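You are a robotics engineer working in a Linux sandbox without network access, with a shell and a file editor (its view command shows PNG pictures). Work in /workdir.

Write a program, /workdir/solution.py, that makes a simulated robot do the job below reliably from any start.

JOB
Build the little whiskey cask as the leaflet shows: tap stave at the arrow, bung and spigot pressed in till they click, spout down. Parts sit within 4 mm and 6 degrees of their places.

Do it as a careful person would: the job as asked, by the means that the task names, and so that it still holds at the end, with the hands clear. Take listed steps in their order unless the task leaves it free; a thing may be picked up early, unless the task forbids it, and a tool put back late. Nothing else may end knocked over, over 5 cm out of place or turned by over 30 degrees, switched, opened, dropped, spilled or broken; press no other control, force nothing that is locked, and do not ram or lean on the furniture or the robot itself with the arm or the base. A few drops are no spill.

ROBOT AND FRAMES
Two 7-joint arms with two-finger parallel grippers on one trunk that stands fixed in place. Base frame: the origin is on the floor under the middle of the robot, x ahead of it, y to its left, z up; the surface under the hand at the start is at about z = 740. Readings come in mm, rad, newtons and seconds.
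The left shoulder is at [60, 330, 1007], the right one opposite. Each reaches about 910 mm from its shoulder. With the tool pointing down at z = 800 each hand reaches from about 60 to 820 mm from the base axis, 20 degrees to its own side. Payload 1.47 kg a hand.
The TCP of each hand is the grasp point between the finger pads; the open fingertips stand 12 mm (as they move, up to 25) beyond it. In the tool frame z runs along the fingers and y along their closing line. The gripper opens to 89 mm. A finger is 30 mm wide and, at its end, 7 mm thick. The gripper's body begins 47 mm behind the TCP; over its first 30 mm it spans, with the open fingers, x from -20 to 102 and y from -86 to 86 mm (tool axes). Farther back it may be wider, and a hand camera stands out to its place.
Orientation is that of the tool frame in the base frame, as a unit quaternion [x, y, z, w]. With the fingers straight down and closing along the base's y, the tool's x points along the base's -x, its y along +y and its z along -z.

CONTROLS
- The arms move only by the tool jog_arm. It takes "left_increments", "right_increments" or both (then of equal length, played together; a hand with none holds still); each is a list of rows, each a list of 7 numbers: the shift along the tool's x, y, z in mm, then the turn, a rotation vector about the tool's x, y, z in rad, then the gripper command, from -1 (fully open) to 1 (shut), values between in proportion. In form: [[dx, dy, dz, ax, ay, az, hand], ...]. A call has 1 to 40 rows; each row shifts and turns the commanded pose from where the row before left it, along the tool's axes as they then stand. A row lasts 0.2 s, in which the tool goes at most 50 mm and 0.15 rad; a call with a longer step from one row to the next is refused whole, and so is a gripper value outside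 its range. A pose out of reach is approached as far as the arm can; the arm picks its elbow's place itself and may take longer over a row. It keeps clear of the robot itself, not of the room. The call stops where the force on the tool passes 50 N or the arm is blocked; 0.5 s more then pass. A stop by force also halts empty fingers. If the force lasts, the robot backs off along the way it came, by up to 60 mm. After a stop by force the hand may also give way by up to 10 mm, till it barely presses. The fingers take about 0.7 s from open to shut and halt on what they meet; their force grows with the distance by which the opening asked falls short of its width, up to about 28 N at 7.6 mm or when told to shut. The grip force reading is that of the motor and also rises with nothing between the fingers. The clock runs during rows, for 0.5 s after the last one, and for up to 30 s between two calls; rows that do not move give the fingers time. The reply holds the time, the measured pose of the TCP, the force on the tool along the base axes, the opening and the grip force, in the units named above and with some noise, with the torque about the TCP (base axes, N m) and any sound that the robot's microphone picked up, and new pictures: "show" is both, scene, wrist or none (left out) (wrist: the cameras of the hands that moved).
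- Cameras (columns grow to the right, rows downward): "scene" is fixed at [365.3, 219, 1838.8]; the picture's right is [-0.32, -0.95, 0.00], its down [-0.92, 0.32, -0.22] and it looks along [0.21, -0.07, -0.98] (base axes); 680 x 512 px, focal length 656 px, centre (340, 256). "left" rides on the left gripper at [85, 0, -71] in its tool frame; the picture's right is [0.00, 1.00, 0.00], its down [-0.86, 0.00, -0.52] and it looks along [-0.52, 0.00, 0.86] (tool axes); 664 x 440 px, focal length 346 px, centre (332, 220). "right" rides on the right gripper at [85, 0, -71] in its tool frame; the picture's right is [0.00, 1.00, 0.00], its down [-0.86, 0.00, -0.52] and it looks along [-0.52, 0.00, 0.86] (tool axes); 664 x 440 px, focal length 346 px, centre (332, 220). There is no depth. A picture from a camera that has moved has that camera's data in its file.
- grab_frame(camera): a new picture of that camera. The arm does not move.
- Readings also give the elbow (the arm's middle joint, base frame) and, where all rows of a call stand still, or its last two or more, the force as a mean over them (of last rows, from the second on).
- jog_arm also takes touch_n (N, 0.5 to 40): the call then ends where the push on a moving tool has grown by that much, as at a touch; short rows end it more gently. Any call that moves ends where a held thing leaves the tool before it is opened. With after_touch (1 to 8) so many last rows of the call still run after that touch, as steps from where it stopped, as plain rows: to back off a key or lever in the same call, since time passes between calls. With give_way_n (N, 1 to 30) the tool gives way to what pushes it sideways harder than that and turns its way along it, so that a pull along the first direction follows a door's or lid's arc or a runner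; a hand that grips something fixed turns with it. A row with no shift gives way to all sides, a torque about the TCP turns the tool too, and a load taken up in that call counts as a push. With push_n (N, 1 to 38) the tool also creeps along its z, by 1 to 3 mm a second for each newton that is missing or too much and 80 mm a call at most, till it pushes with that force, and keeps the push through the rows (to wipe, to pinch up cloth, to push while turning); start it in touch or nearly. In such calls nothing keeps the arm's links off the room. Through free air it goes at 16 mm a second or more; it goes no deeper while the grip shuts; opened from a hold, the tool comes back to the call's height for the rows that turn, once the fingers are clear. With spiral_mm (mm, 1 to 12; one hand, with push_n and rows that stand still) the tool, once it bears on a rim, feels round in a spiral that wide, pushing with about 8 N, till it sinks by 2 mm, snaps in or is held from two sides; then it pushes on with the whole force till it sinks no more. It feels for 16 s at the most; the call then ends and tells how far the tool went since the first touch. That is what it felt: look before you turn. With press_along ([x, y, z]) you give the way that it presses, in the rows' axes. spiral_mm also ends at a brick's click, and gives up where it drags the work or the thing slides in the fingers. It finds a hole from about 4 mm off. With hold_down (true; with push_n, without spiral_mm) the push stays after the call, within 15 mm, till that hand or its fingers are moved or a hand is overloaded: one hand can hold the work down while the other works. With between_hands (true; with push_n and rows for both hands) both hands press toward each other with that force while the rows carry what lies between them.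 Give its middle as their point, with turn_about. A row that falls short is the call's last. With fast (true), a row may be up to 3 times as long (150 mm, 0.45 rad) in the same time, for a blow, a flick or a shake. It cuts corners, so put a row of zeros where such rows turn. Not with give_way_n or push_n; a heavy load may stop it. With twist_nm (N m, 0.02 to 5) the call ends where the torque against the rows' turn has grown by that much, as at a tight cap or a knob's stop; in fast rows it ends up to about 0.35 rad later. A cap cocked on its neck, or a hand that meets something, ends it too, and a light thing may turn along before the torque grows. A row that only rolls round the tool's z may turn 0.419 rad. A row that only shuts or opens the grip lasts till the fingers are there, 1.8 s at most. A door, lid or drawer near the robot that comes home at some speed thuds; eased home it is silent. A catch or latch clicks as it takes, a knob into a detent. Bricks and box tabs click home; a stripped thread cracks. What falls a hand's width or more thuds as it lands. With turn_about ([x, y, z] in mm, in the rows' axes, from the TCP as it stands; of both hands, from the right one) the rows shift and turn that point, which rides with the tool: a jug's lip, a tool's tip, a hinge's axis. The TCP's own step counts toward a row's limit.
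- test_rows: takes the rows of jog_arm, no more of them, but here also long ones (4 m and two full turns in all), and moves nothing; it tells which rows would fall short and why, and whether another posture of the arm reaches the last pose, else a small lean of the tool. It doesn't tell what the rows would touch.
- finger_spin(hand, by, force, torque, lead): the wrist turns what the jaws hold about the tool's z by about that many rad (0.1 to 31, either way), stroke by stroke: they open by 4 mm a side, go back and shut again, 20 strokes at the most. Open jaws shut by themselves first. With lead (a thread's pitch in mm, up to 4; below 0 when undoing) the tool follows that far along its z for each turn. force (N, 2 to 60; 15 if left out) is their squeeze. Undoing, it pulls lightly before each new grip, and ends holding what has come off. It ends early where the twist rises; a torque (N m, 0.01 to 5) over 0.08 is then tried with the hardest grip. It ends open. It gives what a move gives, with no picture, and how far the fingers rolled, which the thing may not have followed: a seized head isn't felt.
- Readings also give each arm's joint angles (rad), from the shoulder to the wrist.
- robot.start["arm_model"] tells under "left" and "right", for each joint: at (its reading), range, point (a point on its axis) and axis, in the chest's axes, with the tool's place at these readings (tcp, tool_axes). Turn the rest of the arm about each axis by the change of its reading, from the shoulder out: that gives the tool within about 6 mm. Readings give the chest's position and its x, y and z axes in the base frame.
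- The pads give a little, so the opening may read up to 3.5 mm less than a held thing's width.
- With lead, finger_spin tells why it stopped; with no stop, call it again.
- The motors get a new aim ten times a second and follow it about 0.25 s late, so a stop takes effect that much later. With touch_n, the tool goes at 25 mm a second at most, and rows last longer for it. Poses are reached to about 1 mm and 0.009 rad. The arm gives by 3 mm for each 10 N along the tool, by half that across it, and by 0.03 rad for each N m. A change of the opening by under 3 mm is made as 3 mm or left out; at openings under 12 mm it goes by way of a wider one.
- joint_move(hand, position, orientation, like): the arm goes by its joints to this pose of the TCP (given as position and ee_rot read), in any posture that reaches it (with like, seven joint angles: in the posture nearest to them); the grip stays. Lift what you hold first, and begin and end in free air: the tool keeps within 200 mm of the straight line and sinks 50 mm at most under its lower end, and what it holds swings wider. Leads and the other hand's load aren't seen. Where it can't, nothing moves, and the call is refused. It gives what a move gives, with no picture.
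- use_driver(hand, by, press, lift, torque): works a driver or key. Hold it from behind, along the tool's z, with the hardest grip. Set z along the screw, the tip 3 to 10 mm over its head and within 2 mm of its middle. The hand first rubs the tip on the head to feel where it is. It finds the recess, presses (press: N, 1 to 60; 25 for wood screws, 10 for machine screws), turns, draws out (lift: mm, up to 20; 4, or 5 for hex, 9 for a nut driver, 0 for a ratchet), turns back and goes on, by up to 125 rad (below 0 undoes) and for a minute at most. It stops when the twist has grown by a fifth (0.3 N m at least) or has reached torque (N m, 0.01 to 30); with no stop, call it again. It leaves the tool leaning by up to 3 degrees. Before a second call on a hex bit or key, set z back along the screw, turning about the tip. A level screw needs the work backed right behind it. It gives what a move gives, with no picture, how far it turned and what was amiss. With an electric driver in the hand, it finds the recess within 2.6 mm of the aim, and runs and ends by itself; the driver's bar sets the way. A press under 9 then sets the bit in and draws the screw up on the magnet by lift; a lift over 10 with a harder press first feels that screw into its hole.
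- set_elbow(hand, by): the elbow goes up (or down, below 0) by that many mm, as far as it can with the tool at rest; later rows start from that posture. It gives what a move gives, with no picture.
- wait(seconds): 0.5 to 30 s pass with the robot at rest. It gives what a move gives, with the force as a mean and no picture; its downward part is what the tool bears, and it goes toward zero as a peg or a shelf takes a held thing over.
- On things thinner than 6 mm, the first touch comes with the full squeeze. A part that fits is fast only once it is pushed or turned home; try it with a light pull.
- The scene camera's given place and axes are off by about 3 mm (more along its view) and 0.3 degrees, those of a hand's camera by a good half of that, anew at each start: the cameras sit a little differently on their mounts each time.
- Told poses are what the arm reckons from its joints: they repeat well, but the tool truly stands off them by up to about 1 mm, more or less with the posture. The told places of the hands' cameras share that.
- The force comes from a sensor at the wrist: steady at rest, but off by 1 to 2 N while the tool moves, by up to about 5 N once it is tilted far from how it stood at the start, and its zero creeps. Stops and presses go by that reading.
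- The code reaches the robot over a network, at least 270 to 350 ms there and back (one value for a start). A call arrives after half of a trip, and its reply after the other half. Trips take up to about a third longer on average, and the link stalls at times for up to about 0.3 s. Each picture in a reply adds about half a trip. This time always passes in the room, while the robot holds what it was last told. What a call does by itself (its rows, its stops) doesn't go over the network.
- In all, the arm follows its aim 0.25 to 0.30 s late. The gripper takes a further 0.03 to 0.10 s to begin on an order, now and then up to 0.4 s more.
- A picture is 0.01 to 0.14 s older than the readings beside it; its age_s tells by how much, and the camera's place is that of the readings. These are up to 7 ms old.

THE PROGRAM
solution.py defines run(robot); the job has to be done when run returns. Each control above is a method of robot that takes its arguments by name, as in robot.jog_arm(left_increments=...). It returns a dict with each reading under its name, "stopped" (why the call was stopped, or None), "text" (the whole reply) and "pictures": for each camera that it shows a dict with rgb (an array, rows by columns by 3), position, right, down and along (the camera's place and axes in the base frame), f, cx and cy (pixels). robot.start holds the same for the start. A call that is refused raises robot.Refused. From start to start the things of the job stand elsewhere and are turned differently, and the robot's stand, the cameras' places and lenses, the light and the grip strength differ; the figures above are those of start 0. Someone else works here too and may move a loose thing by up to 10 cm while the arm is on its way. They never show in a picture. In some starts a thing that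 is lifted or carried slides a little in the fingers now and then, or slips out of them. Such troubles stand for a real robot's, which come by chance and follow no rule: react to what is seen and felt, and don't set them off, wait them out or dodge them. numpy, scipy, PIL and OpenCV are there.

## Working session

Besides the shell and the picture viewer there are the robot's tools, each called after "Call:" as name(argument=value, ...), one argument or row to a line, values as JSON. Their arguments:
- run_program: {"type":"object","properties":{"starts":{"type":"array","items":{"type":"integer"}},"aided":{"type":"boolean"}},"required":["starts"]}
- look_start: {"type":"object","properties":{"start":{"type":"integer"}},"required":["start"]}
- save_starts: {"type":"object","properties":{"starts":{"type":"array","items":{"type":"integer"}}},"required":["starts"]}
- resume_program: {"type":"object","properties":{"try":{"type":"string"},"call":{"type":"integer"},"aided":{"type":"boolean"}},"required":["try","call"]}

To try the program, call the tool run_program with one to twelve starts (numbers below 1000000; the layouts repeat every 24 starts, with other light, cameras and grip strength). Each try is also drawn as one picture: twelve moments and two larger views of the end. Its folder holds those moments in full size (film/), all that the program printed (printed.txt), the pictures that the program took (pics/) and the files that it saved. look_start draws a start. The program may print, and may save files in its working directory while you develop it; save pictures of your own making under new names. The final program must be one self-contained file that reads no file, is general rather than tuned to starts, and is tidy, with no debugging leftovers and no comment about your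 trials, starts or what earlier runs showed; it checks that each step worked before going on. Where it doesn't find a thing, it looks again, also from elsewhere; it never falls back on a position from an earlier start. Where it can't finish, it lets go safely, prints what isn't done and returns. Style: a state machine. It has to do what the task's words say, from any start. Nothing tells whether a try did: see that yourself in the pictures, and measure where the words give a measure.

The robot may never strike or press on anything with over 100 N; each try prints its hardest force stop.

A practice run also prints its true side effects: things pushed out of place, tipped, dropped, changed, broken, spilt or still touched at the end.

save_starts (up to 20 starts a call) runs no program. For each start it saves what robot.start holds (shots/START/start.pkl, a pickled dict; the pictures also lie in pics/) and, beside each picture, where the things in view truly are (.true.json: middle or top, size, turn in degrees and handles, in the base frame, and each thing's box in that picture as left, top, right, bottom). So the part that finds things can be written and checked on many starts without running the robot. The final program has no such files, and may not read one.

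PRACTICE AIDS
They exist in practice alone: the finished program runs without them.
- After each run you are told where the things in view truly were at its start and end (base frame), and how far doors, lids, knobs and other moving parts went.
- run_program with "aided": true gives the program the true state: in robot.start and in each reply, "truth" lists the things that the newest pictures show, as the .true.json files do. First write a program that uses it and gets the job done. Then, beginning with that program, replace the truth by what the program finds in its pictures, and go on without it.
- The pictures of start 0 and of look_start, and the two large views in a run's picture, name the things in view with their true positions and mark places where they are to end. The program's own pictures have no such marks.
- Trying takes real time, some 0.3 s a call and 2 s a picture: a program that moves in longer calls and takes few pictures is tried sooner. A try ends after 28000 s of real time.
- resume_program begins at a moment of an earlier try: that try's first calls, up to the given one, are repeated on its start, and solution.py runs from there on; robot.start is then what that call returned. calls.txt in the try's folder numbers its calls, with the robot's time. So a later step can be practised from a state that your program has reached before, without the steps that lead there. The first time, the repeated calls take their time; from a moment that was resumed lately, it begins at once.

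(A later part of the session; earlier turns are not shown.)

```bash
cd /workdir; wc -l src/*.py dev/*.py; ls tmp | head -100
```

```text
  103 src/00_head.py
  106 src/10_shapes.py
  221 src/20_view.py
  314 src/30_find.py
  194 src/40_arm.py
  203 src/50_move.py
  145 src/60_grasp.py
  184 src/70_bench.py
  217 src/80_job.py
   73 dev/base0.py
    7 dev/build.py
   97 dev/debug.py
   31 dev/kin0.py
 1895 total
_all.py
a.png
b.png
col.py
data.py
fl.py
frk.py
fs.py
fsp.py
fst.py
k.py
k0.pkl
k1.pkl
k10.pkl
k11.pkl
k12.pkl
k13.pkl
k14.pkl
k15.pkl
k16.pkl
k17.pkl
k18.pkl
k19.pkl
k2.pkl
k20.pkl
k21.pkl
k22.pkl
k23.pkl
k3.pkl
k4.pkl
k5.pkl
k6.pkl
k7.pkl
k8.pkl
k9.pkl
lf0.pkl
lf1.pkl
lib.py
m0.png
m12.png
m16.png
m4.png
m8.png
mont.py
o1.txt
o2.txt
par.sh
plan0.py
rect.py
s0.pkl
s1.pkl
s10.pkl
s11.pkl
s12.pkl
s13.pkl
s14.pkl
s15.pkl
s16.pkl
s17.pkl
s18.pkl
s19.pkl
s2.pkl
s20.pkl
s21.pkl
s22.pkl
s23.pkl
s3.pkl
s4.pkl
s5.pkl
s6.pkl
s7.pkl
s8.pkl
s9.pkl
sun.py
t1.py
t2.py
t3.py
t4.py
tr.py
v.py
```

```bash
cd /workdir; cat src/00_head.py src/10_shapes.py src/20_view.py
```

```text
"""Builds the little whiskey cask: staves, hoops, head, bung and spigot, in the leaflet's order.

Lengths are in mm, angles in rad, poses are 4 x 4 matrices in the robot's base frame.
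"""
import functools
import heapq
import itertools

import cv2
import numpy as np
from scipy import ndimage
from scipy.spatial import cKDTree
from scipy.spatial.transform import Rotation

TABLE = 740.0
X, Y, Z = np.eye(3)


# ---------------------------------------------------------------- geometry

def unit(v):
    v = np.asarray(v, float)
    return v / (np.linalg.norm(v, axis=-1, keepdims=True) + 1e-12)


def norm(v):
    return np.linalg.norm(v, axis=-1)


def rad(degrees):
    return np.radians(degrees)


def about(axis, angle):
    """Rotation matrices about the x (0), y (1) or z (2) axis."""
    angle = np.asarray(angle, float)
    m = np.zeros(angle.shape + (3, 3))
    i, j = (axis + 1) % 3, (axis + 2) % 3
    m[..., axis, axis] = 1
    m[..., i, i] = m[..., j, j] = np.cos(angle)
    m[..., j, i] = np.sin(angle)
    m[..., i, j] = -np.sin(angle)
    return m


def pose(p=(0, 0, 0), r=None):
    t = np.eye(4)
    t[:3, 3] = p
    if r is not None:
        t[:3, :3] = r
    return t


def turn(axis, angle):
    return pose(r=about(axis, angle))


def frame(z, x):
    """The rotation with this z axis, and its x axis as near to x as can be."""
    z = unit(z)
    x = unit(x - z * np.sum(x * z, axis=-1, keepdims=True))
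    return np.stack([x, np.cross(z, x), z], axis=-1)


def inv(t):
    return pose(-t[:3, :3].T @ t[:3, 3], t[:3, :3].T)


def apply(t, points):
    return np.asarray(points, float) @ t[:3, :3].T + t[:3, 3]


def shifted(t, by):
    return pose(t[:3, 3] + by, t[:3, :3])


def nudged(t, step):
    """The pose shifted by step[:3] and turned about its own origin by step[3:], in base axes."""
    return pose(t[:3, 3] + step[:3], Rotation.from_rotvec(step[3:]).as_matrix() @ t[:3, :3])


def offset(a, b):
    """The step that nudges pose a into pose b."""
    return np.r_[b[:3, 3] - a[:3, 3], Rotation.from_matrix(b[:3, :3] @ a[:3, :3].T).as_rotvec()]


def apart(a, b):
    """Distance and angle between two poses."""
    step = offset(a, b)
    return norm(step[:3]), norm(step[3:])


def heading(angle):
    return np.stack([np.cos(angle), np.sin(angle), np.zeros_like(angle)], axis=-1)


def bearing(v):
    return np.arctan2(v[..., 1], v[..., 0])


def grid(*axes):
    return np.stack(np.meshgrid(*axes, indexing="ij"), axis=-1).reshape(-1, len(axes)).astype(float)


# ---------------------------------------------------------------- shapes of the parts

class Shape:
    """A surface of stacked outlines, with sample points on the edges that can show in a picture."""

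    def __init__(self, *solids, spacing=5.0):
        edges, quads = [], []
        for rings in solids:
            rings = np.asarray(rings, float)
            caps = np.broadcast_to(rings[[0, -1]].mean(1, keepdims=True), rings[[0, -1]].shape)
            hollow = np.allclose(rings[0], rings[-1])
            full = np.concatenate([rings[-2:-1], rings] if hollow else [caps[:1], rings, caps[1:]])
            ahead = np.roll(full, -1, axis=1)
            quad = np.stack([full[:-1], ahead[:-1], ahead[1:], full[1:]], axis=2)
            normal = unit(np.cross(quad[:, :, 2] - quad[:, :, 0], quad[:, :, 3] - quad[:, :, 1]))
            middle = quad.mean(2)
            quads.append(quad[int(hollow):].reshape(-1, 4, 3))
            for i, j in np.ndindex(len(full) - 2, full.shape[1]):
                edges.append((full[i + 1, j], ahead[i + 1, j], normal[i, j], normal[i + 1, j], middle[i + 1, j]))
                if hollow or i < len(full) - 3:
                    edges.append((full[i + 1, j], full[i + 2, j], normal[i + 1, j - 1], normal[i + 1, j],
                                  middle[i + 1, j]))
        a, b, n1, n2, beside = np.array(edges).transpose(1, 0, 2)
        bent = np.sum(n1 * n2, axis=1) < 0.9999
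        count = np.maximum(1, np.round(norm(b - a) / spacing)).astype(int) * bent
        k = np.repeat(np.arange(len(a)), count)
        share = np.concatenate([(np.arange(n) + 0.5) / max(n, 1) for n in count])
        self.points = a[k] + (b - a)[k] * share[:, None]
        self.tangents = unit(b - a)[k]
        self.weights = np.minimum(1, norm(b - a)[k] / count[k] / spacing)
        self.normals = np.stack([n1[k], n2[k]])
        self.sharp = np.sum(n1 * n2, axis=1)[k] < 0.75
        self.convex = np.sum((beside - a) * n1, axis=1)[k] < 0
        self.quads = np.concatenate(quads)
        self.corners = np.unique(self.quads.reshape(-1, 3).round(2), axis=0)

    def placed(self, t):
        return apply(t, self.quads)


def block(x, y, z):
    return [[(x[0], y[0], h), (x[1], y[0], h), (x[1], y[1], h), (x[0], y[1], h)] for h in z]


def rounded(x, y, z, r):
    """A block with edges of radius r."""
    quarter = np.linspace(0, np.pi / 2, 4)
    around = heading((quarter + np.arange(4)[:, None] * np.pi / 2).ravel())
    core = np.repeat([(x[1] - r, y[1] - r, 0), (x[0] + r, y[1] - r, 0), (x[0] + r, y[0] + r, 0), (x[1] - r, y[0] + r, 0)], 4, 0)
    slopes = np.maximum(quarter, 0.15)
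    levels = [(np.sin(a), z[0] + r - r * np.cos(a)) for a in slopes]
    levels += [(np.sin(a), z[1] - r + r * np.cos(a)) for a in slopes[::-1]]
    return np.array([core + around * r * out + Z * height for out, height in levels])


def lathe(profile, sides=32):
    """A round solid from (radius, height) pairs; a profile that closes on itself makes a ring."""
    around = heading((np.arange(sides) + 0.5) * 2 * np.pi / sides)
    return np.array([around * radius + Z * height for radius, height in profile])

def stave_rings():
    """A stave about its middle: x across it, y out of the cask, z from its foot to its top."""
    profile = [(0, 11.7), (17.4, 12.1), (50.4, 17), (69.3, 17.2), (69.3, 14.8), (89.8, 14.2), (89.8, 11.9),
               (111, 11.2), (111, 9.4), (125, 8.4)]
    arc = heading(np.pi / 2 + np.linspace(-1, 1, 5) * np.pi / 8)
    inner = [(-17.4, APOTHEM, 0), (17.4, APOTHEM, 0)]
    return np.array([np.r_[inner, arc * (APOTHEM + thick)] + (0, -APOTHEM - 8.5, z - 62.5) for z, thick in profile])


def socket(x, y):
    return np.array(block((x - 11, x + 11), (y - 26, y + 26), (6, 21)) + block((x - 7.3, x + 7.3), (y - 22.3, y + 22.3), (21, 6)))


def hoop_rings(radius, sides=40):
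    return lathe([(radius, 0), (radius, 12.6), (radius - 2.5, 12.6), (radius - 2.5, 0), (radius, 0)], sides)


def ring(radius, height, count):
    return heading(np.arange(count) * 2 * np.pi / count) * radius + Z * height


APOTHEM = 42.0
GROOVE_FLOOR, RIM = 24.0, 42.0
BOSS = pose((0, 11.5, -20.5), frame(Y, Z))  # the face of the tap stave's boss, z pointing out of it
STAVE = Shape(stave_rings(), spacing=4)
TAP_STAVE = Shape(stave_rings(), apply(BOSS, lathe([(11, -5), (11, 0), (5.5, 0), (4.7, -1.5)], 16)), spacing=4)

# The stand about the middle of its ring, x toward the arrow.
STAND = Shape(block((-69, 94), (-69, 69), (0, 11)),
              lathe([(59.7, 11), (59.7, 41.4), (57.3, 41.4), (55.3, 39.4), (55.3, GROOVE_FLOOR)], 40),
              lathe([(45.9, GROOVE_FLOOR), (45.9, 41.6)], 8))
SOCKETS = [(x, y) for x in (-80, 0, 80) for y in (-72, 0, 72) if (x, y) != (80, -72)]
RACK = Shape(block((-100, 100), (-106, 106), (0, 6)), *(socket(x, y) for x, y in SOCKETS), spacing=7)
HOLDER = Shape(block((-29.5, 29.5), (-49.5, 49.5), (0, 5)), lathe([(13.9, 5), (13.9, 22), (8.5, 22), (8.5, 5)], 20) - 28 * Y,
               block((-21, 7.5), (15.5, 19.3), (5, 27)), block((-21, 7.5), (30.4, 34.2), (5, 27)), spacing=4)
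HEAD = Shape(lathe([(38, 0), (38, 8), (52.4, 8), (52.4, 14), (15.9, 14), (15.9, 28.3), (8.6, 28.3), (7.8, 26.5), (7.8, 14)]),
             spacing=4)
# The bung about its shoulder, cap up; the spigot about the root of its shank, which points along x.
BUNG = Shape(lathe([(5.9, -14), (7.6, -10), (7.6, 0), (11.7, 0), (11.7, 13.2), (9, 15)], 16), spacing=2.5)
SPIGOT = Shape(rounded((-27, 0), (-7.8, 7.8), (-7.6, 7.6), 2), rounded((-26.3, -4.5), (-3, 3), (14, 21.5), 2),
               apply(turn(1, np.pi / 2), lathe([(4.4, 0), (4.4, 15.5), (3.2, 17.4)], 12)),
               lathe([(2.5, 7.6), (2.5, 14)], 10) - 15.4 * X, lathe([(4.3, -23), (4.3, -7.6)], 10) - 21.4 * X, spacing=2.5)
LEAFLET = Shape([block((-96, -95), (-210, 210), [4])[0], block((54, 55), (-210, 210), [262])[0]], spacing=10)



# ---------------------------------------------------------------- pictures and fitting shapes to them

def sample(image, uv):
    """The image's values at the points uv (..., 2); zero outside."""
    flat = np.asarray(uv, np.float32).reshape(-1, 2)
    n = len(flat)
    padded = np.zeros((n // 512 + 1, 512, 2), np.float32)
    padded.reshape(-1, 2)[:n] = flat
    values = cv2.remap(image, padded, None, cv2.INTER_LINEAR, borderMode=cv2.BORDER_CONSTANT)
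    return values.reshape((-1,) + image.shape[2:])[:n].reshape(uv.shape[:-1] + image.shape[2:])


def blur(image, sigma):
    return cv2.GaussianBlur(image, (0, 0), sigma)


def camera_pose(picture):
    return pose(picture["position"], frame(picture["along"], np.array(picture["right"], float)))


class View:
    """One picture with its camera pose, its colours relative to the bench, and its edges."""

    def __init__(self, picture, mount=np.eye(4), screens=(), bench=None):
        self.told = camera_pose(picture)
        self.pose = self.told @ mount
        self.f = float(picture["f"])
        self.centre = np.array([picture["cx"], picture["cy"]], np.float32) - 0.5
        self.size = np.array(picture["rgb"].shape[1::-1])
        self.screens = np.concatenate([np.zeros((0, 4, 3))] + list(screens))
        # Highlights are compressed by the camera; undoing that keeps colours alike in sun and shade.
        curve = np.interp(np.arange(256), [0, 190, 218, 245, 255], [0, 190, 222, 267, 297]).astype(np.float32)
        rgb = blur(curve[picture["rgb"]], 0.6)
        smooth = blur(rgb, 0.9) + 4
        red, yellow = np.log(smooth[..., 0] / smooth[..., 1]), np.log(smooth[..., 1] / smooth[..., 2])
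        self.bench = self.bench_colour(smooth, red, yellow) if bench is None else bench
        self.red, self.yellow = red - self.bench[0], yellow - self.bench[1]
        self.light = smooth[..., 1] / np.float32(self.bench[2])
        self.clipped = smooth[..., 0] > 288
        r, g, b = cv2.split(rgb)
        k_red, k_yellow = np.exp(self.bench[:2]).astype(np.float32)
        channels = cv2.merge([(r + g + b) / 3, 2.5 * (r / k_red - g), g - k_yellow * b])
        scale = 1 / (blur(channels[..., 0].copy(), 4) + 15)
        gx, gy = (cv2.Scharr(channels, -1, *d, scale=1 / 32) for d in ((1, 0), (0, 1)))
        # Edges as vectors of the doubled angle, so that only the part across a given line can be read off.
        doubled = np.dstack([(gx * gx - gy * gy).sum(2), 2 * (gx * gy).sum(2)])
        self.edges = doubled * (scale / (np.sqrt(norm(doubled)) + 1e-6))[..., None]
        self.open = (~self.mask(self.screens, 3)).astype(np.float32)
        self.misfits = {}

    def misfit(self, colour):
        """How much each pixel speaks against the colour: ranges of redness, yellowness and brightness."""
        if colour not in self.misfits:
            match = 1
            for image, (low, high), soft in zip((self.red, self.yellow, self.light), colour, (0.05, 0.07, 0.2)):
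                match = match * np.clip(0.5 + np.minimum(image - low, high - image) / soft, 0, 1)
            self.misfits[colour] = np.where(self.clipped, np.minimum(1 - match, 0.4), 1 - match) * self.open
        return self.misfits[colour]

    def nearness(self):
        """For eight directions, how near each pixel is to an edge of that direction; stacked into one image."""
        planes = []
        for angle in np.arange(8) * np.pi / 4:
            strength = np.maximum(0, -self.edges @ heading(angle)[:2].astype(np.float32)) ** 2
            plane = strength / (strength + (1.3 * EDGE) ** 2)
            for _ in range(5):
                plane = np.maximum(plane, 0.82 * cv2.dilate(plane, np.ones((3, 3), np.uint8)))
            planes.append((255 * plane * self.open).astype(np.uint8))
        return np.concatenate(planes)

    def bench_colour(self, smooth, red, yellow):
        """The commonest wood colour in the picture: two colour ratios and its brightness."""
        wood = (smooth[..., 1] > 30) & (smooth[..., 0] < 235) & (red > 0.08) & (yellow > 0.22)
        if wood.sum() < 500:
            return np.array([0.22, 0.4, 100], np.float32)
        counts, bins = np.histogram(red[wood], np.arange(0, 0.7, 0.01))
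        wood &= np.abs(red - bins[ndimage.gaussian_filter1d(counts.astype(float), 1.5).argmax()] - 0.005) < 0.04
        return np.array([np.median(c[wood]) for c in (red, yellow, smooth[..., 1])], np.float32)

    @property
    def eye(self):
        return self.pose[:3, 3]

    def project(self, points):
        local = (points - self.eye.astype(points.dtype)) @ self.pose[:3, :3].astype(points.dtype)
        return local[..., :2] * (self.f / np.maximum(local[..., 2:], 1)) + self.centre

    def rays(self, uv):
        flat = (np.asarray(uv, float) - self.centre) / self.f
        return np.concatenate([flat, np.ones_like(flat[..., :1])], axis=-1) @ self.pose[:3, :3].T

    def on_level(self, uv, height):
        rays = self.rays(uv)
        return self.eye + rays * ((height - self.eye[2]) / np.minimum(rays[..., 2:], -1e-3))

    def inside(self, uv, border=3):
        return ((uv > border) & (uv < self.size - 1 - border)).all(-1)

    def hidden(self, points, quads, depth=1.5):
        """Which points lie more than depth behind one of the quads."""
        corners = quads - self.eye
        normal = np.cross(corners[:, 2] - corners[:, 0], corners[:, 3] - corners[:, 1])
        reach = np.sum(normal * corners.mean(1), axis=1)
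        rays = points - self.eye
        uv, box = self.project(points), self.project(quads)
        keep = (reach < 0) & (box.max(1) > uv.min(0, initial=1e9)).all(1) & (box.min(1) < uv.max(0, initial=-1e9)).all(1)
        corners, normal, reach = corners[keep], normal[keep], reach[keep]
        sides = np.cross(corners, np.roll(corners, -1, axis=1)).reshape(-1, 3)
        within = (rays @ sides.T <= 1e-3).reshape(len(rays), len(normal), 4).all(2)
        share = reach / np.minimum(rays @ normal.T, -1e-9)
        return (within & (share < 1 - depth / norm(rays)[:, None])).any(1)

    def mask(self, quads, grow=0):
        """The pixels that the quads cover."""
        image = np.zeros(self.size[::-1], np.uint8)
        front = ((quads - self.eye) @ self.pose[:3, 2]).min(1) > 3
        for corners in np.clip(self.project(quads[front]), -1e4, 1e4):
            cv2.fillConvexPoly(image, np.round(corners * 4).astype(np.int32), 1, shift=2)
        return (cv2.dilate(image, np.ones((2 * grow + 1,) * 2, np.uint8)) if grow else image) > 0

    def shown_edges(self, shape, t, screens=None):
        """The shape's edge samples that this view shows, and their weights."""
        facing = np.sum(shape.normals * (apply(inv(t), self.eye) - shape.points), axis=2) > 0
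        outline = (facing[0] != facing[1]) & shape.convex
        k = np.flatnonzero(outline | (facing[0] & facing[1] & shape.sharp))
        k = k[self.inside(self.project(apply(t, shape.points[k])))]
        quads = [self.screens, shape.placed(t)] + ([] if screens is None else [screens])
        k = k[~self.hidden(apply(t, shape.points[k]), np.concatenate(quads))]
        return k, shape.weights[k] * np.where(outline[k], 1.0, 0.4)

    def across(self, points, tangents, offsets):
        """Edge strength at the offsets (pixels) across projected edges, with the unit normals used."""
        uv = self.project(points)
        along = unit(self.project(points + 0.5 * tangents) - uv)
        normal = along[:, ::-1] * (1, -1)
        doubled = np.stack([normal[:, 0] ** 2 - normal[:, 1] ** 2, 2 * normal[:, 0] * normal[:, 1]], axis=1)
        field = sample(self.edges, uv[:, None] + offsets[:, None] * normal[:, None])
        return np.maximum(0, np.sum(field * doubled[:, None], axis=2)), uv, normal

    def pulls(self, shape, t, shown, reach):
        """How far each shown edge sample is from a picture edge: Jacobian by a nudge of t, misses and weights."""
        k, weights = shown
        points = apply(t, shape.points[k])
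        offsets = np.arange(-np.ceil(reach * 2) - 1, np.ceil(reach * 2) + 1.1, 0.75)
        strength, uv, normal = self.across(points, shape.tangents[k] @ t[:3, :3].T, offsets)
        left, mid, right = strength[:, :-2], strength[:, 1:-1], strength[:, 2:]
        merit = (mid >= left) * (mid > right) * mid / (mid + EDGE) * np.exp(-0.5 * (offsets[1:-1] / (1.3 * reach)) ** 2)
        rows, best = np.arange(len(k)), merit.argmax(1)
        left, mid, right = left[rows, best], mid[rows, best], right[rows, best]
        miss = offsets[best + 1] + 0.375 * np.clip((left - right) / np.minimum(left - 2 * mid + right, -1e-6), -1, 1)
        depth = (points - self.eye) @ self.pose[:3, 2]
        slope = np.c_[normal * self.f, -np.sum(normal * (uv - self.centre), axis=1)] / depth[:, None] @ self.pose[:3, :3].T
        trust = (merit[rows, best] > 0) * mid ** 2 / (mid ** 2 + EDGE ** 2)
        return np.c_[slope, np.cross(points - t[:3, 3], slope)], miss, weights * trust

    def agreement(self, shape, t, shown):
        """The weight of the shown samples that lie on a picture edge."""
        if not len(shown[0]):
            return 0.0
        _, miss, weights = self.pulls(shape, t, shown, 1.0)
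        return np.sum(weights * np.exp(-0.5 * (miss / 1.1) ** 2))


EDGE = 0.035
FREE = (30, 30, 30, 0.5, 0.5, 0.5)
FLAT = (30, 30, 0.02, 1e-4, 1e-4, 0.5)
IN_HAND = (4, 1, 4, 0.04, 0.1, 0.04)
PINNED = (0.02, 0.02, 0.02, 1e-4, 1e-4, 1e-4)


def fit(shape, t, views, slack=FREE, reaches=(5, 3, 2, 1.2, 1), screens=None, axes=np.eye(3)):
    """Refines the shape's pose on the views' edges; slack is how far it may stray, along and about the axes.

    Gives the pose, the share of its shown edges that the pictures bear out, and how much of them shows.
    """
    both = np.kron(np.eye(2), axes)
    prior = both @ np.diag(1 / np.square(slack)) @ both.T
    first, shown, shown_at = t, None, None
    for reach in reaches:
        if shown is None or np.dot(apart(t, shown_at), (1, 40)) > 5:
            shown, shown_at = [v.shown_edges(shape, t, screens) for v in views], t
        parts = [v.pulls(shape, t, s, reach) for v, s in zip(views, shown) if len(s[0])]
        if not parts:
            return t, 0.0, 0.0
        slope, miss, weights = (np.concatenate(p) for p in zip(*parts))
        home, step = prior @ offset(t, first), np.zeros(6)
        for scale in (reach, 0.6 * reach, 0.5 * reach):
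            weighted = slope.T * (weights / (1 + ((miss - slope @ step) / scale) ** 2) / (2 * reach))
            step = np.linalg.solve(weighted @ slope + prior, weighted @ miss + home)
        t = nudged(t, step)
    total = sum(s[1].sum() for s in shown)
    return t, sum(v.agreement(shape, t, s) for v, s in zip(views, shown)) / (total + 1e-6), total



def calibrate(shape, t, views, mount, screens=None, slack=FLAT):
    """Finds how a hand's camera sits on its mount from views of one thing from several sides."""
    prior = np.diag(1 / np.square(np.r_[slack, 2.5, 2.5, 2.5, 0.004, 0.004, 0.004]))
    first = t
    for reach in (5, 3, 2, 1.5, 1.2, 1):
        parts = []
        for v in views:
            v.pose = v.told @ mount
            shown = v.shown_edges(shape, t, screens)
            if len(shown[0]):
                slope, miss, weights = v.pulls(shape, t, shown, reach)
                lever = slope[:, 3:] + np.cross(t[:3, 3] - v.eye, slope[:, :3])
                parts.append((np.c_[slope, -slope[:, :3] @ v.told[:3, :3], -lever @ v.told[:3, :3]], miss, weights))
        slope, miss, weights = (np.concatenate(p) for p in zip(*parts))
        home, step = prior @ np.r_[offset(t, first), offset(mount, np.eye(4))], np.zeros(12)
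        for scale in (reach, 0.6 * reach, 0.5 * reach):
            weighted = slope.T * (weights / (1 + ((miss - slope @ step) / scale) ** 2) / (4 * reach))
            step = np.linalg.solve(weighted @ slope + prior, weighted @ miss + home)
        t, mount = nudged(t, step[:6]), nudged(mount, step[6:])
    for v in views:
        v.pose = v.told @ mount
    return t, mount
```

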